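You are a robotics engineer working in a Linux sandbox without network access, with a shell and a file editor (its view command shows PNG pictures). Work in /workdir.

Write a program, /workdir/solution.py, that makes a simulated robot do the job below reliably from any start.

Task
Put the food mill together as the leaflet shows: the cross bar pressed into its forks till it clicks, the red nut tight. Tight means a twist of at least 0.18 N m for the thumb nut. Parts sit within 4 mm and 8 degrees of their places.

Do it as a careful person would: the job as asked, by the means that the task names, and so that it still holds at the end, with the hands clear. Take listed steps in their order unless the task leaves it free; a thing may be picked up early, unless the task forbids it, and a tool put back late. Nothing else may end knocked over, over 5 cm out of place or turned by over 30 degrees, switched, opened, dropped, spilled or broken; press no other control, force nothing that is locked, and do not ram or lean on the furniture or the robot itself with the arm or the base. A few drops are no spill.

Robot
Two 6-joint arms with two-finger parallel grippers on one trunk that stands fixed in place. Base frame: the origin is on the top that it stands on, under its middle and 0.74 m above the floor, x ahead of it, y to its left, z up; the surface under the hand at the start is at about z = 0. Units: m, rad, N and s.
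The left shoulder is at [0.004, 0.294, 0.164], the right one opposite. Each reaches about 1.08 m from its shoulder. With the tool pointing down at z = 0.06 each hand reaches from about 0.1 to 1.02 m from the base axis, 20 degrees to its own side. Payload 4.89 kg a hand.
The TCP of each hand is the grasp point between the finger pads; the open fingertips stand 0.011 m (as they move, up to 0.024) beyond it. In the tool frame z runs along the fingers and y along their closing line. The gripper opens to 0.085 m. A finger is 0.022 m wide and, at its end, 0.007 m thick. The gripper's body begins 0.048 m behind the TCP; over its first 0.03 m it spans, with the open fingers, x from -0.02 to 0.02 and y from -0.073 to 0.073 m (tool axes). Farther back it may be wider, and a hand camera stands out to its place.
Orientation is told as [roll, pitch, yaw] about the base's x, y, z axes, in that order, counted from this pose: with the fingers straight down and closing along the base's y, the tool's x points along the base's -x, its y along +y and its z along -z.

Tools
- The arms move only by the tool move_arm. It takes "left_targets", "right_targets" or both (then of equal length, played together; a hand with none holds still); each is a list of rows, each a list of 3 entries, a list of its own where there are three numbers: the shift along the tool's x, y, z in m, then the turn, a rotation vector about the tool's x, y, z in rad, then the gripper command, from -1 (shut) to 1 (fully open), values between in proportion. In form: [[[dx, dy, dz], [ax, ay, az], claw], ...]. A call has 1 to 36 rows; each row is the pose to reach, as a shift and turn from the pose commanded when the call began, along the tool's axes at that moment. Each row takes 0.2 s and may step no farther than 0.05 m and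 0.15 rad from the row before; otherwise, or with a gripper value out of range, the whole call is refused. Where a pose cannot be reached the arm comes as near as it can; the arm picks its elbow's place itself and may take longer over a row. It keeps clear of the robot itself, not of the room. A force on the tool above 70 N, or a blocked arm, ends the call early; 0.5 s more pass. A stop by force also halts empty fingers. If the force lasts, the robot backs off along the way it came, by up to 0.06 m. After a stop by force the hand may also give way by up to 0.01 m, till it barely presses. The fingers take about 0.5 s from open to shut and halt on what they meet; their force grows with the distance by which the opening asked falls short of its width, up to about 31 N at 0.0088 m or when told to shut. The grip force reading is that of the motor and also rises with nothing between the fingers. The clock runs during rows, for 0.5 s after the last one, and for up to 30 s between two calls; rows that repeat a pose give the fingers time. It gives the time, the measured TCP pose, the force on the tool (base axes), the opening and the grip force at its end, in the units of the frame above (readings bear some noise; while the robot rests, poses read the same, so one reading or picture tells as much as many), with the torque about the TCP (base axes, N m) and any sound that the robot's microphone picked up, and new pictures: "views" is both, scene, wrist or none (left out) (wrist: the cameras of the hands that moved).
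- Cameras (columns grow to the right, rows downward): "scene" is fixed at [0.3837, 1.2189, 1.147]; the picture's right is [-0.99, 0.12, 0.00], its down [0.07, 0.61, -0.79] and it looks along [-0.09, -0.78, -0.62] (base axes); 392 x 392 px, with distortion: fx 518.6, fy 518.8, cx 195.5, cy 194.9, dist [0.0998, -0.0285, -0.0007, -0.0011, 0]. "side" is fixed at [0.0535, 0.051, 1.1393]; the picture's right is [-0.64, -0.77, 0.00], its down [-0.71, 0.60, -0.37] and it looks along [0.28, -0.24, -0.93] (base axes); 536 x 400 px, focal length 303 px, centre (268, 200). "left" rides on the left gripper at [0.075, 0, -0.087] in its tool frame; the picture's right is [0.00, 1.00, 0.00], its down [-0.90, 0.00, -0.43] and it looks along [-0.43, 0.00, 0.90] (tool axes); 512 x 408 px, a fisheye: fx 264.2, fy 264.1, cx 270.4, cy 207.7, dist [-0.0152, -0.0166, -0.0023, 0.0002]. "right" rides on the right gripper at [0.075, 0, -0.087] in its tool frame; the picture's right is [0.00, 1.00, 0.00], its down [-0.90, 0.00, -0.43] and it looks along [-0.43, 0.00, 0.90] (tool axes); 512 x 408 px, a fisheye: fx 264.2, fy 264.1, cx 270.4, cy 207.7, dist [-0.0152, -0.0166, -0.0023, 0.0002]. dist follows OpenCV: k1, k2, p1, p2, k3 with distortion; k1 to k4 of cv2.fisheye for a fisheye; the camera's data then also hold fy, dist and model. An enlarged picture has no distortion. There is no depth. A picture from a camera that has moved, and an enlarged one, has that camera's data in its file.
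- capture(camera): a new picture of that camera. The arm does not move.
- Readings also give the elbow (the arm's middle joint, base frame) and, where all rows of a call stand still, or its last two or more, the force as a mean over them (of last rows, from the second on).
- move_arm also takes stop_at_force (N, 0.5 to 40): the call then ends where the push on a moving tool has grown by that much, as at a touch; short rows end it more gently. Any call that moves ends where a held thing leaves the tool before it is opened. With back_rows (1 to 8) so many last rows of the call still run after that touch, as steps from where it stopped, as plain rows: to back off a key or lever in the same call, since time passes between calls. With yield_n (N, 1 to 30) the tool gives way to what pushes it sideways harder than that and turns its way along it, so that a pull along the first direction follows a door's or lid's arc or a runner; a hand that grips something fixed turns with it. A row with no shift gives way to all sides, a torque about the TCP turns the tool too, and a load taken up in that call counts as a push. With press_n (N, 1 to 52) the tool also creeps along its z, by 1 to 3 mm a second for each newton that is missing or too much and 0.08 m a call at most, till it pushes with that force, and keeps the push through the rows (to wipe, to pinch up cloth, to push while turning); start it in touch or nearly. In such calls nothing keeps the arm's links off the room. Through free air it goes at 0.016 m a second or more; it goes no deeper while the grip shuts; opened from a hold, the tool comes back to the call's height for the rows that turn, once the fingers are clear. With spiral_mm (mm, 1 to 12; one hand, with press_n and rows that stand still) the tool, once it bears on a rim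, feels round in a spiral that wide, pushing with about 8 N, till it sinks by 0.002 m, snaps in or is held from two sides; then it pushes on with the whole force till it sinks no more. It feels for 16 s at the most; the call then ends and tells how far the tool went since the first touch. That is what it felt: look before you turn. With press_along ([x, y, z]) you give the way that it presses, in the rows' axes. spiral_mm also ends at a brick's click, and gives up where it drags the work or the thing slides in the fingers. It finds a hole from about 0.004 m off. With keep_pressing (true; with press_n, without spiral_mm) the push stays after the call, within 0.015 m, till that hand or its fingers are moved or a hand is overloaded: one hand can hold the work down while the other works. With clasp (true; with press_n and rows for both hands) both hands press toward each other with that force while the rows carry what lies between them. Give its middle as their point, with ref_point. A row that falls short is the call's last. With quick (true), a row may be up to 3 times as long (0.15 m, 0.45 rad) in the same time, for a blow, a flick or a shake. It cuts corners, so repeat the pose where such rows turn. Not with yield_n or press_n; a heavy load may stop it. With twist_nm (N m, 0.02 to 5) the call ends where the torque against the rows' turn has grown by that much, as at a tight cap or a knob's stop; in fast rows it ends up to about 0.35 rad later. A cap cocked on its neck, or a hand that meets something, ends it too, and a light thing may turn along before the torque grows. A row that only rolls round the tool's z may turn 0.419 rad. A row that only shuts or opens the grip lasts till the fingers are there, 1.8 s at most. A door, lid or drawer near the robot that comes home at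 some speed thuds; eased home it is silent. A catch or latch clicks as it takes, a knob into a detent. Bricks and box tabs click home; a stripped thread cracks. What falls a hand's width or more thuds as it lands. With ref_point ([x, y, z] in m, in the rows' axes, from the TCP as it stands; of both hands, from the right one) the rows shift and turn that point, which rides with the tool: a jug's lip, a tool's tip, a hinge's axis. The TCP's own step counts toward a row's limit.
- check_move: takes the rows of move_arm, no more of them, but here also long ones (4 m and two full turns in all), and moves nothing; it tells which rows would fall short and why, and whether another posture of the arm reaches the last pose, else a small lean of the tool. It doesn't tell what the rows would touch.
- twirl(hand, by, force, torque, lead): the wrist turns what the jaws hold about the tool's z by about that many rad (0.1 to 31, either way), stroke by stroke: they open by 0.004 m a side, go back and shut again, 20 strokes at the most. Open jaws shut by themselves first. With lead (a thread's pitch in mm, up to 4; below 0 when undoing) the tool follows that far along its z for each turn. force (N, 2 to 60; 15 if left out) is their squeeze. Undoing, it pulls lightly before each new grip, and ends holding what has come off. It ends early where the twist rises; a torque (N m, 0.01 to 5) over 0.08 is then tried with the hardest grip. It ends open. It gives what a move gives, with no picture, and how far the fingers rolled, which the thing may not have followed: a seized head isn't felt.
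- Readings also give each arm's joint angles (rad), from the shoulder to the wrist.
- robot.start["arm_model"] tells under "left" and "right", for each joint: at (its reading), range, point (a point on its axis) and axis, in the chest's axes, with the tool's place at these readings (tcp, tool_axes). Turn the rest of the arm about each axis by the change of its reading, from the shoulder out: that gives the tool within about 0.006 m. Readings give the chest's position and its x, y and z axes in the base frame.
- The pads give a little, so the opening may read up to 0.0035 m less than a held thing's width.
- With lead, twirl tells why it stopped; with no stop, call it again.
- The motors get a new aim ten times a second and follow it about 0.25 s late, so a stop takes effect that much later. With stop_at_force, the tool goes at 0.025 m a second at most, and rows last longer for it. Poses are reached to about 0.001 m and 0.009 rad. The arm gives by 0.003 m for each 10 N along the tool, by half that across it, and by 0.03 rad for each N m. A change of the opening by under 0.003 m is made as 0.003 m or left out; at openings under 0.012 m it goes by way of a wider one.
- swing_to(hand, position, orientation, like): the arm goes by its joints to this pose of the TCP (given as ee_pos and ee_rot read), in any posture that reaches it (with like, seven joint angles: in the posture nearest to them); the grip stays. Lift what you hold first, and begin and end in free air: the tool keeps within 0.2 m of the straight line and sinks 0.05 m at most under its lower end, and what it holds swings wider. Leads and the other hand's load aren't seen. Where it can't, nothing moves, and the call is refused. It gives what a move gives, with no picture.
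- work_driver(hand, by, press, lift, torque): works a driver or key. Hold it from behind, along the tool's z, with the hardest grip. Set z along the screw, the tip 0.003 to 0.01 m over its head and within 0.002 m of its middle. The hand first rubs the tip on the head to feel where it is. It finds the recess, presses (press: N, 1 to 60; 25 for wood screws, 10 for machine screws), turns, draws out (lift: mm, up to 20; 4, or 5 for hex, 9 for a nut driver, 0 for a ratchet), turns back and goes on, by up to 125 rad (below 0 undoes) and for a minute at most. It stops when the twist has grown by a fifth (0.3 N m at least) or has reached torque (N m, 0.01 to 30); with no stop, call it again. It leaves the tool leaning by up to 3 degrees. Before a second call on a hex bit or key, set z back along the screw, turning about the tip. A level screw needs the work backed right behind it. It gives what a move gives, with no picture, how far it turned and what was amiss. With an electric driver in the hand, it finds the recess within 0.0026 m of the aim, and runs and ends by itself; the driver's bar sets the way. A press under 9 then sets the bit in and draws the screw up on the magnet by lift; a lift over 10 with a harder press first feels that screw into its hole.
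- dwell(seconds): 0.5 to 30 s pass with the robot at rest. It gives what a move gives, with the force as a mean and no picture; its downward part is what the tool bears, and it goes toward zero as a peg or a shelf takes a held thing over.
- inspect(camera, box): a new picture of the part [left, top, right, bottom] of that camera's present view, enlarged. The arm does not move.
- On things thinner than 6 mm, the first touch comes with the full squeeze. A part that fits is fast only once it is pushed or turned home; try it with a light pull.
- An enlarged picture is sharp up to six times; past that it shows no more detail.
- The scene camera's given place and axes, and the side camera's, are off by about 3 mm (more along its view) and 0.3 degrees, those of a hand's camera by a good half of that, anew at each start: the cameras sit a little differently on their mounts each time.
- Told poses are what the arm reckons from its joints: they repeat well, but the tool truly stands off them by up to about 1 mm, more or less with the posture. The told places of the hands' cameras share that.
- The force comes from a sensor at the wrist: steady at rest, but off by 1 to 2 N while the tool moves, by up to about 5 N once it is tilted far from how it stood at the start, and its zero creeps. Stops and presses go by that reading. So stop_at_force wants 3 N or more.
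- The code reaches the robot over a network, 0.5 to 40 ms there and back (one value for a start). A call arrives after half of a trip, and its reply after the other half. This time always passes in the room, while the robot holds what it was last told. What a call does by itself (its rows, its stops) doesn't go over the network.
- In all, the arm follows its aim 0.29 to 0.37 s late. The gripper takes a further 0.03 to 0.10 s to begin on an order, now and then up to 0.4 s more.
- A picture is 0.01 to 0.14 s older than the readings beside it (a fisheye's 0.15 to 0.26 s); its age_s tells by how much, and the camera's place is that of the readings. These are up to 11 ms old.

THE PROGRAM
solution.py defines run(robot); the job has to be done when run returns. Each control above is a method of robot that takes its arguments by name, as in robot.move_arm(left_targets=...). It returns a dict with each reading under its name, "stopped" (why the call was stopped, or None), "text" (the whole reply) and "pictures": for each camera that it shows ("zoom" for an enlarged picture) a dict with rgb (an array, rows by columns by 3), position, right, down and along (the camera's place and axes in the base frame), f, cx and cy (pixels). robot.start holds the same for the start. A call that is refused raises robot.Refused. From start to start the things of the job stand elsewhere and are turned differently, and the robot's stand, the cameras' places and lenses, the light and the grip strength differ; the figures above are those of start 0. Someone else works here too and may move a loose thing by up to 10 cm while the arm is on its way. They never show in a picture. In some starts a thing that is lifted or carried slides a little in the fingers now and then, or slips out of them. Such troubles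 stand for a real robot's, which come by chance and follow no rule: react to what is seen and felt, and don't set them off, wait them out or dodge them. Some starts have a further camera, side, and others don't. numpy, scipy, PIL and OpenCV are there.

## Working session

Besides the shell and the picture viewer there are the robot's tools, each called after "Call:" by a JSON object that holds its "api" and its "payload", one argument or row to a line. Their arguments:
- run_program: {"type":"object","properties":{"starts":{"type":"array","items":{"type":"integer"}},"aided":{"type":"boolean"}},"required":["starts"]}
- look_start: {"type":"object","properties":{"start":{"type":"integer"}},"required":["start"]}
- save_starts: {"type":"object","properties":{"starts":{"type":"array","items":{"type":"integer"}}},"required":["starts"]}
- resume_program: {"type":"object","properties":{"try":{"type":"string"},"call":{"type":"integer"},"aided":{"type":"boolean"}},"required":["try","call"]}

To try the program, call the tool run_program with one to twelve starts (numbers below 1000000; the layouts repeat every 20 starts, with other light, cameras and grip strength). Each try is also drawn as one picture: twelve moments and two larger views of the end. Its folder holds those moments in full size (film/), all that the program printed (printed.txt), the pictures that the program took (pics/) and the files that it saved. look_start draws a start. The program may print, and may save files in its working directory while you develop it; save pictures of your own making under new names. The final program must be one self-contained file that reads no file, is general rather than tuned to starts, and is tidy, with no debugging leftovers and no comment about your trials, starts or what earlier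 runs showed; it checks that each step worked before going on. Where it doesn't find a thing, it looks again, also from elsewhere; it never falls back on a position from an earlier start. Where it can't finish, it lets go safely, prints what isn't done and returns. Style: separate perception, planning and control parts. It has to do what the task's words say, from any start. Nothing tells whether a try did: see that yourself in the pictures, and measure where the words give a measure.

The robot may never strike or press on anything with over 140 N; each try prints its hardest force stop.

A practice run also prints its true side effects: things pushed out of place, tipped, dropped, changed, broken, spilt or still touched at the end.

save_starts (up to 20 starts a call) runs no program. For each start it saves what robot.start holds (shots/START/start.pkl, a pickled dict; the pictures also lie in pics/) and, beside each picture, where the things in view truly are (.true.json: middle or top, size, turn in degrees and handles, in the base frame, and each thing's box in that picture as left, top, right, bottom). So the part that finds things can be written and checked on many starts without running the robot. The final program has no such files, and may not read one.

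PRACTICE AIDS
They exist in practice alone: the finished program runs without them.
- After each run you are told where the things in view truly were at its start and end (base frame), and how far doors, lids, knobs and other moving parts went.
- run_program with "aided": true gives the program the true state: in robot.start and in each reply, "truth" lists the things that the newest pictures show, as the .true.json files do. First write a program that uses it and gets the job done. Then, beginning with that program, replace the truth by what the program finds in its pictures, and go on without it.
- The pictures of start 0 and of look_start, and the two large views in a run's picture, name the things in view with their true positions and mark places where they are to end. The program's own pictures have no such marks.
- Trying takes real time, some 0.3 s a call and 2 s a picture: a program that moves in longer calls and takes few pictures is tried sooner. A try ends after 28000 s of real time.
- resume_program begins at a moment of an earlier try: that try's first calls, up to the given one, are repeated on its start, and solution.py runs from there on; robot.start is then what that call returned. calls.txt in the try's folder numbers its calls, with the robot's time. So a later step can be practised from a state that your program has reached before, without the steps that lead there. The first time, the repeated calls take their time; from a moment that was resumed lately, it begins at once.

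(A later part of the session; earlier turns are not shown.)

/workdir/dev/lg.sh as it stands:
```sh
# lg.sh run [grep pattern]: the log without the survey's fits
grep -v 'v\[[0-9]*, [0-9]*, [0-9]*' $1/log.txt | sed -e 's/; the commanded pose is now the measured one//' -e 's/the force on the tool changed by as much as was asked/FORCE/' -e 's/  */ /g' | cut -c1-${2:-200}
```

Call:
{"api": "run_program", "payload": {
  "starts": [60,61,62,63,64,65,66,68,69,70,71,72]
}}

```text
start 60: the program ran to its end; ended at 582 s after 200 calls; force stops 0; side effects: none; picture: runs/030_start60/film.png
truly, at the start (base frame, m): food mill bowl middle [0.364, -0.022, 0.064], turned -3.0 degrees; sieve disc middle [0.112, -0.265, 0.014], turned -116.0 degrees; paddle middle [0.359, -0.376, 0.056], turned 4.0 degrees; mill crank middle [0.349, 0.205, 0.02], turned -127.0 degrees; cross bar middle [0.172, 0.007, 0.005], turned 89.0 degrees; thumb nut middle [0.172, -0.458, 0.008], turned -19.0 degrees; leaflet middle [0.628, -0.069, 0.133], turned -100.0 degrees
truly, at the end (base frame, m): food mill bowl middle [0.364, -0.022, 0.064], turned -3.0 degrees; sieve disc middle [0.36, -0.067, 0.058], turned -94.0 degrees; paddle middle [0.36, -0.066, 0.103], turned 160.0 degrees; mill crank middle [0.369, -0.031, 0.149], turned -14.0 degrees; cross bar middle [0.361, -0.066, 0.121], turned -3.0 degrees; thumb nut middle [0.361, -0.065, 0.154], turned 55.0 degrees; paddle stand middle [0.369, -0.252, 0.016], turned -114.0 degrees; leaflet middle [0.628, -0.069, 0.133], turned -100.0 degrees
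Done: find the parts.
Done: fit the disc.
Done: fit the paddle.
Done: fit the bar.
Done: click the bar home.
Done: fit the crank.
Done: fit the nut.
Done: tighten the nut.

start 61: the program ran to its end; ended at 775 s after 275 calls; force stops 0; side effects: none; picture: runs/030_start61/film.png
truly, at the start (base frame, m): food mill bowl middle [0.397, 0.16, 0.064], turned 3.0 degrees; sieve disc middle [0.258, -0.101, 0.014], turned -100.0 degrees; paddle middle [0.331, -0.266, 0.056], turned 23.0 degrees; mill crank middle [0.406, 0.417, 0.02], turned -3.0 degrees; cross bar middle [0.202, 0.234, 0.005], turned -73.0 degrees; thumb nut middle [0.203, 0.087, 0.008], turned 47.0 degrees; paddle stand middle [0.485, -0.1, 0.016], turned -90.0 degrees; leaflet middle [0.656, 0.236, 0.133], turned -98.0 degrees
truly, at the end (base frame, m): food mill bowl middle [0.397, 0.16, 0.064], turned 3.0 degrees; sieve disc middle [0.399, 0.116, 0.058], turned -96.0 degrees; paddle middle [0.398, 0.116, 0.103], turned 164.0 degrees; mill crank middle [0.405, 0.151, 0.15], turned -11.0 degrees; cross bar middle [0.4, 0.116, 0.121], turned -177.0 degrees; thumb nut middle [0.399, 0.117, 0.154], turned 9.0 degrees; leaflet middle [0.656, 0.236, 0.133], turned -98.0 degrees; paddle stand middle [0.485, -0.1, 0.016], turned -90.0 degrees
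Done: find the parts.
Trying again: something slipped out of the left hand.
Trying again: something slipped out of the left hand.
Done: fit the disc.
Trying again: the paddle has moved.
Done: fit the paddle.
Done: fit the bar.
Done: click the bar home.
Trying again: something slipped out of the left hand.
Done: fit the crank.
Done: fit the nut.
Done: tighten the nut.

start 62: the program ran to its end; ended at 687 s after 227 calls; force stops 0; side effects: none; picture: runs/030_start62/film.png
truly, at the start (base frame, m): food mill bowl middle [0.302, -0.134, 0.064], turned -92.0 degrees; sieve disc middle [0.199, -0.406, 0.014], turned -103.0 degrees; paddle middle [0.466, -0.465, 0.056], turned -1.0 degrees; mill crank middle [0.405, 0.082, 0.02], turned -112.0 degrees; cross bar middle [0.263, 0.17, 0.005], turned -82.0 degrees; thumb nut middle [0.509, -0.21, 0.008], turned -68.0 degrees; leaflet middle [0.662, -0.09, 0.133], turned -92.0 degrees; paddle stand middle [0.435, -0.35, 0.016], turned -90.0 degrees
truly, at the end (base frame, m): food mill bowl middle [0.295, -0.137, 0.064], turned -90.0 degrees; sieve disc middle [0.249, -0.136, 0.058], turned -69.0 degrees; paddle middle [0.25, -0.136, 0.103], turned 132.0 degrees; mill crank middle [0.274, -0.109, 0.15], turned -42.0 degrees; cross bar middle [0.251, -0.136, 0.121], turned -90.0 degrees; thumb nut middle [0.25, -0.135, 0.154], turned -33.0 degrees; paddle stand middle [0.435, -0.35, 0.016], turned -90.0 degrees; leaflet middle [0.662, -0.09, 0.133], turned -92.0 degrees
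Done: find the parts.
Done: fit the disc.
Done: fit the paddle.
Done: fit the bar.
Done: click the bar home.
Trying again: the crank is gone from its place.
Done: fit the crank.
Done: fit the nut.
Done: tighten the nut.

start 63: the program ran to its end; ended at 1241 s after 503 calls; force stops 0; side effects: none; picture: runs/030_start63/film.png
truly, at the start (base frame, m): food mill bowl middle [0.336, 0.085, 0.064], turned -12.0 degrees; sieve disc middle [0.08, -0.188, 0.014], turned 29.0 degrees; paddle middle [0.376, -0.294, 0.056], turned 5.0 degrees; mill crank middle [0.148, 0.099, 0.02], turned 9.0 degrees; cross bar middle [0.397, 0.316, 0.005], turned 176.0 degrees; thumb nut middle [0.242, -0.449, 0.008], turned -68.0 degrees; leaflet middle [0.604, 0.044, 0.133], turned -86.0 degrees; paddle stand middle [0.319, -0.213, 0.016], turned -98.0 degrees
truly, at the end (base frame, m): food mill bowl middle [0.336, 0.084, 0.064], turned -12.0 degrees; sieve disc middle [0.328, 0.042, 0.058], turned 31.0 degrees; paddle middle [0.328, 0.042, 0.103], turned -132.0 degrees; mill crank middle [0.356, 0.021, 0.15], turned -126.0 degrees; cross bar middle [0.327, 0.041, 0.121], turned -12.0 degrees; thumb nut middle [0.328, 0.041, 0.154], turned 95.0 degrees; leaflet middle [0.604, 0.044, 0.133], turned -86.0 degrees; paddle stand middle [0.319, -0.213, 0.016], turned -98.0 degrees
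Done: find the parts.
Done: fit the disc.
Done: fit the paddle.
Trying again: something slipped out of the left hand.
Trying again: something slipped out of the right hand.
Trying again: something slipped out of the right hand.
Trying again: the bar needs another grip.
Done: fit the bar.
Trying again: the bar isn't down in its forks.
The bar doesn't catch this way up; turning it over.
Done: fit the bar.
Trying again: the bar isn't down in its forks.
Trying again: the bar isn't down in its forks.
Done: click the bar home.
Trying again: the crank has moved.
Done: fit the crank.
Done: fit the nut.
Done: tighten the nut.

start 64: the program ran to its end; ended at 574 s after 194 calls; force stops 0; side effects: none; picture: runs/030_start64/film.png
truly, at the start (base frame, m): food mill bowl middle [0.424, 0.041, 0.064], turned -11.0 degrees; sieve disc middle [0.469, -0.352, 0.014], turned -116.0 degrees; paddle middle [0.315, -0.33, 0.056], turned 1.0 degrees; mill crank middle [0.257, 0.123, 0.02], turned 174.0 degrees; cross bar middle [0.266, 0.355, 0.005], turned 143.0 degrees; thumb nut middle [0.259, -0.04, 0.008], turned -91.0 degrees; leaflet middle [0.701, 0.075, 0.133], turned -84.0 degrees; paddle stand middle [0.485, -0.2, 0.016], turned -90.0 degrees
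truly, at the end (base frame, m): food mill bowl middle [0.424, 0.041, 0.064], turned -11.0 degrees; sieve disc middle [0.417, -0.002, 0.058], turned -71.0 degrees; paddle middle [0.417, -0.002, 0.103], turned 141.0 degrees; mill crank middle [0.446, -0.022, 0.15], turned -124.0 degrees; cross bar middle [0.416, -0.002, 0.121], turned 169.0 degrees; thumb nut middle [0.417, -0.003, 0.154], turned -76.0 degrees; paddle stand middle [0.485, -0.2, 0.016], turned -90.0 degrees; leaflet middle [0.701, 0.075, 0.133], turned -84.0 degrees
Done: find the parts.
Trying again: the disc has moved.
Done: fit the disc.
Done: fit the paddle.
Done: fit the bar.
Done: click the bar home.
Done: fit the crank.
Done: fit the nut.
Done: tighten the nut.

start 65: the program ran to its end; ended at 667 s after 225 calls; force stops 0; side effects: none; picture: runs/030_start65/film.png
truly, at the start (base frame, m): food mill bowl middle [0.369, 0.075, 0.064], turned -124.0 degrees; sieve disc middle [0.205, -0.225, 0.014], turned 20.0 degrees; paddle middle [0.427, -0.338, 0.056], turned 3.0 degrees; mill crank middle [0.428, 0.373, 0.02], turned 156.0 degrees; cross bar middle [0.102, 0.053, 0.005], turned -95.0 degrees; thumb nut middle [0.325, -0.2, 0.008], turned -96.0 degrees; leaflet middle [0.674, 0.02, 0.133], turned -90.0 degrees; paddle stand middle [0.435, -0.2, 0.016], turned -90.0 degrees
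truly, at the end (base frame, m): food mill bowl middle [0.369, 0.075, 0.064], turned -124.0 degrees; sieve disc middle [0.334, 0.1, 0.058], turned -27.0 degrees; paddle middle [0.334, 0.1, 0.103], turned 138.0 degrees; mill crank middle [0.362, 0.079, 0.15], turned -126.0 degrees; cross bar middle [0.333, 0.1, 0.121], turned -125.0 degrees; thumb nut middle [0.334, 0.099, 0.154], turned -39.0 degrees; paddle stand middle [0.435, -0.2, 0.016], turned -90.0 degrees; leaflet middle [0.674, 0.02, 0.133], turned -90.0 degrees
Done: find the parts.
Done: fit the disc.
Done: fit the paddle.
Done: fit the bar.
Done: click the bar home.
Trying again: the crank is gone from its place.
Done: fit the crank.
Done: fit the nut.
Done: tighten the nut.

start 66: the program ran to its end; ended at 542 s after 184 calls; force stops 0; side effects: none; picture: runs/030_start66/film.png
truly, at the start (base frame, m): food mill bowl middle [0.328, 0.164, 0.064], turned 3.0 degrees; sieve disc middle [0.13, -0.239, 0.014], turned 120.0 degrees; paddle middle [0.358, -0.323, 0.056], turned -29.0 degrees; mill crank middle [0.268, -0.085, 0.02], turned -145.0 degrees; cross bar middle [0.103, 0.136, 0.005], turned 104.0 degrees; thumb nut middle [0.081, -0.105, 0.008], turned -95.0 degrees; leaflet middle [0.574, 0.02, 0.133], turned -90.0 degrees; paddle stand middle [0.325, -0.227, 0.016], turned -84.0 degrees
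truly, at the end (base frame, m): food mill bowl middle [0.328, 0.164, 0.064], turned 3.0 degrees; sieve disc middle [0.329, 0.119, 0.058], turned -177.0 degrees; paddle middle [0.33, 0.12, 0.103], turned 74.0 degrees; mill crank middle [0.336, 0.156, 0.149], turned -11.0 degrees; cross bar middle [0.331, 0.12, 0.121], turned -177.0 degrees; thumb nut middle [0.33, 0.121, 0.154], turned -39.0 degrees; leaflet middle [0.574, 0.02, 0.133], turned -90.0 degrees; paddle stand middle [0.325, -0.227, 0.016], turned -84.0 degrees
Done: find the parts.
Done: fit the disc.
Done: fit the paddle.
Done: fit the bar.
Done: click the bar home.
Done: fit the crank.
Done: fit the nut.
Done: tighten the nut.

start 68: the program ran to its end; ended at 621 s after 192 calls; force stops 0; side effects: none; picture: runs/030_start68/film.png
truly, at the start (base frame, m): food mill bowl middle [0.37, 0.036, 0.064], turned 16.0 degrees; sieve disc middle [0.085, -0.152, 0.014], turned 52.0 degrees; paddle middle [0.491, -0.333, 0.056], turned -35.0 degrees; mill crank middle [0.368, 0.266, 0.02], turned 90.0 degrees; cross bar middle [0.152, 0.114, 0.005], turned 65.0 degrees; thumb nut middle [0.227, -0.359, 0.008], turned -157.0 degrees; leaflet middle [0.653, 0.01, 0.133], turned -92.0 degrees; paddle stand middle [0.455, -0.258, 0.016], turned -87.0 degrees
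truly, at the end (base frame, m): food mill bowl middle [0.369, 0.036, 0.064], turned 13.0 degrees; sieve disc middle [0.377, -0.007, 0.058], turned 80.0 degrees; paddle middle [0.377, -0.006, 0.103], turned -7.0 degrees; mill crank middle [0.379, 0.029, 0.15], turned -2.0 degrees; cross bar middle [0.378, -0.007, 0.121], turned 13.0 degrees; thumb nut middle [0.377, -0.006, 0.154], turned 73.0 degrees; paddle stand middle [0.455, -0.258, 0.016], turned -87.0 degrees; leaflet middle [0.653, 0.01, 0.133], turned -92.0 degrees
Done: find the parts.
Done: fit the disc.
Done: fit the paddle.
Done: fit the bar.
Done: click the bar home.
Done: fit the crank.
Done: fit the nut.
Done: tighten the nut.

start 69: the program ran to its end; ended at 523 s after 171 calls; force stops 0; side effects: none; picture: runs/030_start69/film.png
truly, at the start (base frame, m): food mill bowl middle [0.433, -0.154, 0.064], turned -4.0 degrees; sieve disc middle [0.19, -0.533, 0.014], turned -18.0 degrees; paddle middle [0.455, -0.543, 0.056], turned -82.0 degrees; mill crank middle [0.228, -0.17, 0.02], turned -27.0 degrees; cross bar middle [0.16, 0.114, 0.005], turned -59.0 degrees; thumb nut middle [0.441, -0.593, 0.008], turned 149.0 degrees; leaflet middle [0.679, -0.258, 0.133], turned -90.0 degrees
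truly, at the end (base frame, m): food mill bowl middle [0.432, -0.155, 0.064], turned -4.0 degrees; sieve disc middle [0.428, -0.196, 0.058], turned 41.0 degrees; paddle middle [0.429, -0.199, 0.103], turned -154.0 degrees; mill crank middle [0.449, -0.23, 0.149], turned -148.0 degrees; cross bar middle [0.429, -0.198, 0.121], turned 176.0 degrees; thumb nut middle [0.431, -0.201, 0.154], turned 104.0 degrees; leaflet middle [0.679, -0.258, 0.133], turned -90.0 degrees; paddle stand middle [0.485, -0.4, 0.016], turned -90.0 degrees
Done: find the parts.
Done: fit the disc.
Done: fit the paddle.
Done: fit the bar.
Done: click the bar home.
Done: fit the crank.
Done: fit the nut.
Done: tighten the nut.

start 70: the program ran to its end; ended at 778 s after 258 calls; force stops 0; side effects: none; picture: runs/030_start70/film.png
truly, at the start (base frame, m): food mill bowl middle [0.403, -0.084, 0.064], turned 138.0 degrees; sieve disc middle [0.27, -0.439, 0.014], turned -115.0 degrees; paddle middle [0.455, -0.518, 0.056], turned -107.0 degrees; mill crank middle [0.465, 0.174, 0.02], turned -84.0 degrees; cross bar middle [0.261, 0.199, 0.005], turned -4.0 degrees; thumb nut middle [0.385, -0.335, 0.008], turned -4.0 degrees
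truly, at the end (base frame, m): food mill bowl middle [0.403, -0.083, 0.064], turned 138.0 degrees; sieve disc middle [0.432, -0.051, 0.058], turned -146.0 degrees; paddle middle [0.432, -0.05, 0.103], turned -109.0 degrees; mill crank middle [0.44, -0.015, 0.149], turned -13.0 degrees; cross bar middle [0.432, -0.051, 0.121], turned -42.0 degrees; thumb nut middle [0.432, -0.049, 0.154], turned 86.0 degrees; paddle stand middle [0.485, -0.35, 0.016], turned -90.0 degrees; leaflet middle [0.708, -0.134, 0.133], turned -89.0 degrees
Done: find the parts.
Done: fit the disc.
Trying again: the paddle has moved.
Trying again: something slipped out of the right hand.
Trying again: the paddle isn't in the fingers as it was.
Done: fit the paddle.
Done: fit the bar.
Done: click the bar home.
Done: fit the crank.
Done: fit the nut.
Done: tighten the nut.

start 71: the program ran to its end; ended at 665 s after 225 calls; force stops 0; side effects: none; picture: runs/030_start71/film.png
truly, at the start (base frame, m): food mill bowl middle [0.418, 0.163, 0.064], turned -12.0 degrees; sieve disc middle [0.251, -0.245, 0.014], turned 8.0 degrees; paddle middle [0.458, -0.25, 0.056], turned -15.0 degrees; mill crank middle [0.24, 0.381, 0.02], turned 107.0 degrees; cross bar middle [0.167, 0.086, 0.005], turned -134.0 degrees; thumb nut middle [0.365, -0.057, 0.008], turned -83.0 degrees; leaflet middle [0.692, 0.133, 0.133], turned -86.0 degrees; paddle stand middle [0.435, -0.152, 0.016], turned -103.0 degrees
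truly, at the end (base frame, m): food mill bowl middle [0.417, 0.163, 0.064], turned -12.0 degrees; sieve disc middle [0.407, 0.12, 0.058], turned 55.0 degrees; paddle middle [0.408, 0.121, 0.103], turned -19.0 degrees; mill crank middle [0.416, 0.155, 0.15], turned -14.0 degrees; cross bar middle [0.408, 0.12, 0.121], turned 168.0 degrees; thumb nut middle [0.408, 0.122, 0.154], turned -123.0 degrees; leaflet middle [0.692, 0.133, 0.133], turned -86.0 degrees; paddle stand middle [0.435, -0.152, 0.016], turned -103.0 degrees
Done: find the parts.
Done: fit the disc.
Done: fit the paddle.
Trying again: the bar is gone from its place.
Done: fit the bar.
Done: click the bar home.
Done: fit the crank.
Trying again: no hand can get at the nut.
Done: fit the nut.
Done: tighten the nut.

start 72: the program ran to its end; ended at 1325 s after 549 calls; force stops 0; side effects: none; picture: runs/030_start72/film.png
truly, at the start (base frame, m): food mill bowl middle [0.425, 0.18, 0.064], turned -167.0 degrees; sieve disc middle [0.246, -0.094, 0.014], turned -74.0 degrees; paddle middle [0.356, -0.27, 0.056], turned 49.0 degrees; mill crank middle [0.233, 0.371, 0.02], turned -33.0 degrees; cross bar middle [0.185, 0.148, 0.005], turned -105.0 degrees; thumb nut middle [0.525, -0.259, 0.008], turned 133.0 degrees; paddle stand middle [0.485, -0.1, 0.016], turned -90.0 degrees; leaflet middle [0.688, 0.089, 0.133], turned -87.0 degrees
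truly, at the end (base frame, m): food mill bowl middle [0.429, 0.193, 0.064], turned -176.0 degrees; sieve disc middle [0.428, 0.237, 0.058], turned -11.0 degrees; paddle middle [0.424, 0.236, 0.128], turned 128.0 degrees; mill crank middle [0.393, 0.265, 0.167], turned 39.0 degrees; cross bar middle [0.426, 0.237, 0.121], turned -176.0 degrees; thumb nut middle [0.501, 0.45, 0.008], turned 105.0 degrees; leaflet middle [0.688, 0.089, 0.133], turned -87.0 degrees; paddle stand middle [0.485, -0.1, 0.016], turned -90.0 degrees
Done: find the parts.
Done: fit the disc.
Done: fit the paddle.
Trying again: the bar doesn't sit right.
Done: fit the bar.
Done: click the bar home.
Done: fit the crank.
Trying again: the nut doesn't sit right.
Done: fit the nut.
Trying again: the nut isn't on its thread.
Done: fit the nut.
Trying again: the nut isn't on its thread.
Done: fit the nut.
Trying again: the nut isn't on its thread.
Done: fit the nut.
Trying again: the nut isn't on its thread.
Done: fit the nut.
Trying again: the nut isn't on its thread.
Done: fit the nut.
Trying again: the nut isn't on its thread.
Done: fit the nut.
Trying again: the nut isn't on its thread.
Done: fit the nut.
Trying again: the nut isn't on its thread.
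Trying again: the paddle doesn't show where it was fitted.
Trying again: the paddle doesn't show where it was fitted.
Trying again: the paddle doesn't show where it was fitted.
Trying again: the paddle doesn't show where it was fitted.
Trying again: the paddle doesn't show where it was fitted.
Trying again: the paddle doesn't show where it was fitted.
Stopping: too many tries to fit the nut. Not done: fit the nut; tighten the nut.
```

```bash
cd /workdir; sh dev/lg.sh runs/030_start72 190 | awk '/> mount paddle/{f=1} f' | head -150
```

```text
> mount paddle
 plan paddle left fit rest [ 0. -0.1] tilt 12 grip [-1.7 2.9 81.8] 1.7s
> grasp paddle left
c50 t131 move l n3 p=[416. 223.7 153. ] F=[ 0.4 -0.1 0.2] open=26.7 
c51 t136 move l n22 p=[446.7 21.1 226.7] F=[0.2 1. 0.1] open=26.7 
c52 t142 move l n22 p=[ 328.6 -226.4 226.5] F=[-1.4 1.2 0.8] open=26.7 
c53 t144 move l n7 p=[ 338.9 -267. 157.7] F=[-1.1 0.7 0.2] open=26.7 
 fit68 paddle v[17, 18] sup 0.82 p=[ 356.1 -270.5 -2. ] r=[-0. -0.1 49.2] | d p=[-1.5 1.2 -2. ] r=[-0.1 -0.1 -0.8]
 fit69 paddle v[17, 18] sup 0.82 p=[ 356.1 -270.5 -2.6] r=[-0.1 -0.2 49.2] | d p=[-1.5 1.2 -0.5] r=[-0.1 -0.1 -0.7]
 fit70 stand v[17] sup 0.95 p=[ 484.4 -100.9 -0.6] r=[-0.1 -0. -0.2] | d p=[-3.7 -1. -0.6] r=[-0.1 -0. -0.3]
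 fit71 nut v[17] sup 0.92 p=[ 524.7 -259.9 -0.2] r=[ 0. -0. 0.2] | d p=[-2.7 0.3 -0.2] r=[ 0. -0. 0.2]
c56 t146 move l n3 p=[ 335.5 -266.6 157.1] F=[-1.2 0.8 1. ] open=26.7 
c57 t149 move l n8 {'stop_at_force': 5} p=[ 345.9 -268.7 114.2] F=[-1.3 0.7 0.1] open=26.7 
 fit72 paddle v[19, 20] sup 0.83 p=[ 356. -270.3 -2.2] r=[-0. -0.1 49.2] | d p=[ 0. 0.2 -2.2] r=[-0. -0.1 0. ]
 fit73 paddle v[19, 20] sup 0.82 p=[ 356. -270.4 -2.8] r=[-0.1 -0.3 49.2] | d p=[ 0. 0.2 -0.8] r=[-0.2 -0.1 0.1]
 fit74 stand v[19] sup 0.95 p=[ 484.2 -101. -0.9] r=[-0.1 -0. -0. ] | d p=[-3.9 -1.1 -0.9] r=[-0.1 -0. -0.2]
c60 t152 move l n3 p=[ 345. -268. 114.1] F=[-1.1 1. 0.4] open=26.7 
c61 t154 move l n8 {'stop_at_force': 5} p=[ 352.7 -269.8 79.9] F=[-1.9 1. 0.6] open=26.7 
c62 t156 move l n3 p=[ 352.9 -269.5 79.4] F=[-1. 0.5 0.8] open=12.4 
c63 t157 move l n3 p=[ 352.7 -269.5 104.3] F=[-1. 1.2 -0.9] open=12.4 
> insert
> aim
c64 t162 move l n20 p=[425.3 194. 232.4] F=[0.4 0.1 0. ] open=12.4 
 fit75 paddle v[21, 22] sup 0.68 p=[426.4 197.3 150.6] r=[ 0.1 -0. 131.9] | d p=[0.1 0.2 0. ] r=[-0. -0.2 0.5]
 fit76 paddle v[21, 22] sup 0.67 p=[426.4 197.3 150.3] r=[ 0.1 -0.2 132. ] | d p=[-0.2 0.2 0.4] r=[-0. -0.1 0.4]
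 fit77 bowl v[21] sup 0.83 p=[415.4 223.5 -1.4] r=[ 0.1 0.1 -167.8] | d p=[-0.1 0.1 -0.1] r=[-0. 0. -0.2]
 fit78 disc v[21, 23] sup 0.68 p=[416.3 223.8 44. ] r=[ 0.2 0. 72.2] | d p=[ 0.8 -0.7 0.3] r=[ 0.2 -0.2 -0. ]
c68 t165 move l n3 p=[415.3 220.9 216.5] F=[-0.2 -0.3 -0.4] open=12.4 
c69 t172 move l n21 {'stop_at_force': 4} p=[415.2 221. 128.3] F=[ 0.1 0.8 -0.6] open=12.4 
c70 t173 move l n3 p=[415.2 221. 128.3] F=[0.4 0.5 0.6] open=26.5 
c71 t175 move l n5 p=[409.6 204.6 206.4] F=[-0.2 0.5 0.8] open=26.5 
> sits paddle left
 fit79 bowl v[24] sup 0.81 p=[415.5 223.4 -1.4] r=[ 0.1 0.1 -167.5] | d p=[-0.1 0.1 -0. ] r=[-0. 0. 0.3]
 fit80 paddle v[24, 25] sup 0.65 p=[416.7 224.1 47. ] r=[ 0.1 0.2 132.4] | d p=[ 0.1 -0.5 -0. ] r=[ 0.2 -0. 0. ]
 fit81 paddle v[24, 25] sup 0.68 p=[416.9 223.5 44.3] r=[ -0.1 0.1 132.5] | d p=[-0.5 -0.2 -2.7] r=[0.1 0.1 0.1]
## Done: fit the paddle.
 state3 after c73
> mount bar
 plan bar right fit rest [-1.5 -0.1] tilt 0 grip [ 0. 0. 26.4] 0.2s
c74 t181 move l n22 p=[433.7 647.1 297.2] F=[ 0.1 -1.4 0.5] open=26.5 
c75 t184 move l n14 p=[223.5 836.8 350.8] F=[ 0.2 -0.1 0. ] open=26.5 
> grasp bar right
c76 t186 move r n3 p=[ 488.3 -285.2 350.8] F=[-0.3 -0.3 0.3] open=34.3 
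c77 t191 move r n22 p=[185.3 145.9 107. ] F=[ 0. -0.3 0.4] open=34.3 
 fit82 bar v[26, 27] sup 0.99 p=[185.6 148.3 1.9] r=[ 0. -0. 74.4] | d p=[0.6 1.6 1.9] r=[ 0. -0. -0.1]
c80 t193 move r n3 p=[185.6 148.5 107. ] F=[ 0.1 -0.6 0.2] open=34.3 
c81 t196 move r n8 {'stop_at_force': 5} p=[185.1 148.5 63.4] F=[-0.2 -0.1 0.8] open=34.3 
 fit83 bar v[28, 29] sup 0.99 p=[185.5 148.4 2. ] r=[ 0. -0. 74.4] | d p=[0.1 0.1 2. ] r=[ 0. -0.1 -0. ]
c84 t198 move r n3 p=[185.1 148.3 63.4] F=[-0.7 -0.4 0.6] open=34.3 
c85 t201 move r n8 {'stop_at_force': 5} p=[185.8 148.4 28.6] F=[-0.2 -0.7 0.3] open=34.3 
c86 t202 move r n3 p=[185.8 148.4 28.7] F=[-0.5 -1.1 2.4] open=20.0 
c87 t204 move r n3 p=[185.6 148. 53.2] F=[-0.4 -0.7 -1.1] open=20.0 
> insert
> aim
c88 t209 move r n19 p=[424.7 183.2 205.1] F=[-0.3 -0.8 -0.1] open=20.0 
 fit84 bar v[30, 31] sup 0.83 p=[424.3 183.4 178.6] r=[ 0.3 -0.2 12.2] | d p=[0.4 0.1 0.1] r=[ 0. -0.2 0. ]
 fit85 bar v[30, 31] sup 0.84 p=[424.9 183.5 177.8] r=[ 0.4 -0.7 12.1] | d p=[-0.1 0.1 1. ] r=[-0. -0.6 0.1]
 fit86 bowl v[30] sup 0.85 p=[416.4 223.3 -1.5] r=[ 0. 0.1 -168.5] | d p=[-0.9 0.3 -0.1] r=[ 0. -0. -1.]
 fit87 paddle v[30, 32] sup 0.76 p=[417.7 224.6 47.2] r=[ 0.3 0.5 132.4] | d p=[ 0.3 -0.4 0.4] r=[ 0.3 -0. 1. ]
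c92 t211 move r n4 p=[418.8 225.5 190.6] F=[-0.7 -0.7 -0.7] open=20.0 
c93 t217 move r n27 {'stop_at_force': 4} p=[416.9 223.7 151.6] F=[-0.4 -0.3 -0.4] open=20.0 stopped in row 23 (right hand): FORCE; the commanded pose now lies on the row's line, as far along
c94 t235 move r n12 {'press_n': 8, 'spiral_mm': 3} p=[413.1 220.4 144.5] F=[-0.5 -1.9 7.2] open=20.0 the right tool went since the first touch: [-0.0038, -0.0033, -0.0011]
c95 t237 move r n3 p=[413. 220.3 144.6] F=[-0.2 -1.1 0.3] open=34.3 
c96 t238 move r n5 p=[413.3 220.8 221.5] F=[ 0.2 -0.3 -0.4] open=34.3 
> sits bar right
 fit88 bowl v[33] sup 0.81 p=[413. 220.5 -1.3] r=[ 0.1 0.1 -166.9] | d p=[3.9 2. 0.2] r=[0. 0. 1.6]
 fit89 bar v[33, 34] sup 0.79 p=[416.4 221.8 118.1] r=[ 0.1 -0.2 14.5] | d p=[-0.3 -1.5 0.1] r=[ 0.1 -0.2 3. ]
 fit90 bar v[33, 34] sup 0.82 p=[413.3 221.1 119.5] r=[ 0.7 0.4 14.5] | d p=[-3.5 -1.6 1.5] r=[0.7 0.3 3. ]
## Trying again: the bar doesn't sit right.
> recover bar
> free_hands
> look_into_bowl bar
c99 t244 move r n22 p=[ 486.3 -286.9 349.2] F=[-0.2 0.1 0.2] open=34.3 
c100 t246 move l n3 p=[223.7 836.7 350.7] F=[0.2 0.1 0.2] open=85.3 
c101 t251 move l n22 p=[474.9 511.6 282.8] F=[-0.8 0.7 -0.1] open=85.3 
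c102 t256 move l n18 p=[395.9 202.6 228.8] F=[-0.3 0.1 0.1] open=85.3 
c104 t261 move l n22 p=[437.6 213.8 228.7] F=[-0.4 0.5 0.7] open=85.3 
c106 t266 move l n22 p=[403.1 239.7 228.9] F=[-0.1 0.2 0.8] open=85.3 
c107 t267 move l n4 p=[400.4 241.9 229.1] F=[-0.7 0.3 -0.3] open=85.3 
## Done: fit the bar.
> click_bar
c109 t282 move l n3 p=[400.4 241.9 229.1] F=[-0.7 0.5 -0.1] open=30.0 
c110 t284 move l n5 p=[411.8 219.7 210.9] F=[0.1 0.5 0.5] open=30.0 
> sits bar left
 fit116 bowl v[38] sup 0.85 p=[411.7 219.7 -1.6] r=[ 0.1 0.1 -165.8] | d p=[-0.1 -0.1 -0.1] r=[ 0. -0. -0.1]
 fit117 bar v[38, 39] sup 0.90 p=[410.9 219.8 115.6] r=[-0.4 -0.3 14.4] | d p=[-0.6 0.4 0.1] r=[ 1.9 -0.3 0.2]
 fit118 bar v[38, 39] sup 0.90 p=[410.8 219.9 115.6] r=[ 0.6 -0.4 14.4] | d p=[-0.7 0.6 0.1] r=[ 2.9 -0.5 0.1]
c113 t286 move l n3 p=[410.7 219.1 176.7] F=[0.2 1.1 0.7] open=30.0 
c114 t289 move l n9 {'stop_at_force': 5} p=[411.1 220.4 150.8] F=[0.3 0.6 1.5] open=30.0 stopped in row 8 (left hand): FORCE; the commanded pose now lies on the row's line, as far along as t
c115 t292 move l n12 {'press_n': 20} p=[411.9 220.3 149.7] F=[-2.8 2.5 18. ] open=27.3 heard: snap
c116 t295 move l n12 {'press_n': 35} p=[412.2 220.3 149.6] F=[-7. 3.6 34. ] open=27.5 
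c117 t296 move l n5 p=[410.8 220. 203.5] F=[-0.3 0.2 0.2] open=30.0 stopped in row 3 (left hand): the held thing left the tool
c118 t298 move l n4 p=[412.1 220.5 229.7] F=[-0.7 0.2 0. ] open=30.0 
> sits bar left
 fit119 bowl v[40] sup 0.83 p=[411.8 219.9 -1.8] r=[ 0. 0.1 -165.9] | d p=[-0.1 -0.2 -0.1] r=[ 0. -0. -0.1]
 fit120 bar v[40, 41] sup 0.90 p=[410.9 219.6 115.4] r=[ 0.2 -0.3 14.4] | d p=[-0.2 -0.4 -0.1] r=[ 0.7 -0.1 0.1]
 fit121 bar v[40, 41] sup 0.90 p=[410.7 220. 114.4] r=[ 0.5 -0.1 14.5] | d p=[-0.3 0. -1.1] r=[1. 0.1 0.1]
## Done: click the bar home.
 state4 after c120
> mount crank
 plan crank right move rest [ 0. -0.1] tilt -22 grip [ 3. 63.8 42.1] 1.3s
c121 t305 move l n19 p=[488.7 286.5 350.2] F=[-1.1 0.2 -0.2] open=30.0 
> grasp crank right
c122 t306 move r n3 p=[ 486.5 -286.6 349.2] F=[-0.2 0.2 0.3] open=37.5 
c123 t311 move r n22 p=[370.7 219.8 241.1] F=[0.5 0.4 0.6] open=37.5 
c124 t314 move r n10 p=[251.5 362.4 116.8] F=[0.8 0.5 0.9] open=37.5 
 fit122 crank v[42, 43] sup 0.85 p=[213.9 343.8 1.1] r=[ 0. -0. -33.5] | d p=[-3.2 0.7 1.1] r=[ 0. -0. -0.9]
c127 t316 move r n3 p=[249.8 365.1 118.1] F=[1. 0.3 0.6] open=37.5 
c128 t319 move r n9 {'stop_at_force': 5} p=[250. 381.6 75.4] F=[0. 0.4 1.1] open=37.5 
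 fit123 crank v[44, 45] sup 0.84 p=[213.5 343.5 1. ] r=[ -0. 0. -33.7] | d p=[-0.2 -0.4 1. ] r=[-0. -0. -0.2]
c131 t321 move r n3 p=[250.9 381.8 75.5] F=[0. 0.4 0.6] open=37.5 
c132 t324 move r n8 {'stop_at_force': 5} p=[251.8 394.6 43.3] F=[0. 0.8 0.5] open=37.5 
c133 t325 move r n3 p=[251.9 394.7 43. ] F=[-0.1 1.1 3.2] open=23.2 
c134 t326 move r n3 p=[251.8 394.5 67.5] F=[ 0.1 0.3 -0.5] open=23.2 
> set_down
c135 t336 move r n20 p=[190.7 57.2 76.6] F=[-0.3 -0.2 0.8] open=23.5 
 fit124 crank v[46, 47] sup 0.89 p=[220.5 0.8 34.4] r=[ 0.4 -0.5 30.6] | d p=[-0.2 0.4 -0.1] r=[ 0.2 0.1 -0.4]
 fit125 crank v[46, 47] sup 0.88 p=[220.5 0.8 34.3] r=[ 0.8 -0.9 30.5] | d p=[-0.2 0.5 -0.4] r=[ 0.9 0.1 -0.5]
c138 t338 move r n3 p=[190.9 56.9 57.1] F=[ 0.3 -0.4 0.7] open=23.2 
c139 t340 move r n10 {'stop_at_force': 4} p=[191. 57.3 42.8] F=[ 0. -0.3 1.5] open=23.2 stopped in row 10 (right hand): FORCE; the commanded pose now lies on the row's line, as far along as 
c140 t342 move r n3 p=[191. 57.3 42.8] F=[-0.1 -0.4 1.1] open=38.1 
c141 t343 move r n5 p=[217.8 42.4 117. ] F=[ 0. -0.3 -0.3] open=38.1 
 state5 after c141
> mount crank
 plan crank left fit rest [ 0. -0.1] tilt 0 grip [ 0. 0. 26.8] 0.5s
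c142 t349 move r n22 p=[ 470.9 -202.6 306. ] F=[-0.3 0.2 0.3] open=38.1 
c143 t351 move r n7 p=[ 488.3 -286.4 350.5] F=[-0.3 0.3 0. ] open=38.1 
> grasp crank left
c144 t352 move l n3 p=[488.6 286.3 350.2] F=[-1.1 0.2 -0.2] open=35.9 
c145 t356 move l n17 p=[219.8 1.1 107.5] F=[-0.3 0.6 0.3] open=35.9 
 fit126 crank v[48, 49] sup 0.81 p=[221.7 0. -0.3] r=[ 0. 0. 30.8] | d p=[ 1.3 -0.9 -0.3] r=[0. 0. 0.6]
c148 t358 move l n3 p=[221.5 -0.6 107.9] F=[-0.5 0.4 0.7] open=35.9 
c149 t361 move l n8 {'stop_at_force': 5} p=[222.2 0. 61.1] F=[-0.4 1.6 0.8] open=35.9 
 fit127 crank v[50, 51] sup 0.82 p=[221.5 0.4 -0.2] r=[-0. 0. 30.8] | d p=[-0. 0.5 -0.2] r=[ 0. 0. -0.]
c152 t363 move l n3 p=[221.9 0.7 60.9] F=[-0.7 0.8 0.8] open=35.9 
c153 t366 move l n8 {'stop_at_force': 5} p=[221.3 0.6 26.4] F=[0. 0.7 1.5] open=35.9 
c154 t367 move l n3 p=[221.3 0.6 26.5] F=[-0.1 1. 1.6] open=21.9 
c155 t369 move l n3 p=[221.1 0.6 51.9] F=[-0.8 0.1 0.2] open=21.9 
> insert
> aim
c156 t372 move l n14 p=[413.6 193.6 206.1] F=[-0.7 0.5 -0.3] open=21.9 
 fit128 crank v[52, 53] sup 0.80 p=[413.8 193.7 179.2] r=[ 0. -0.3 45. ] | d p=[-0.1 0.1 0.1] r=[ 0.1 -0.1 0. ]
 fit129 crank v[52, 53] sup 0.82 p=[414.6 193.5 178.3] r=[-0.5 -0.9 45.2] | d p=[-0.6 0.4 1.1] r=[-0.2 -0.8 -0.2]
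 fit130 bowl v[52] sup 0.84 p=[411.8 219.4 -1.7] r=[ 0. 0.1 -165.6] | d p=[0.1 0.4 0. ] r=[-0. -0. 0.2]
 fit131 paddle v[52, 54] sup 0.62 p=[411.7 220.9 46.9] r=[ 0.1 0.3 134.8] | d p=[ 1.1 0.8 -0.1] r=[-0.2 0. -0.5]
c160 t375 move l n3 p=[411.9 221. 190.8] F=[-1. 0.4 -0.1] open=21.9 
c161 t379 move l n18 {'stop_at_force': 4} p=[412.3 220.8 156.6] F=[-1.2 0.4 1.1] open=21.9 
c162 t381 move l n3 p=[412.3 220.8 156.6] F=[-0.9 0.4 0.3] open=35.6 
c163 t382 move l n5 p=[411.8 220.9 236.7] F=[-0.4 0.9 0.2] open=35.6 
> sits crank left
```

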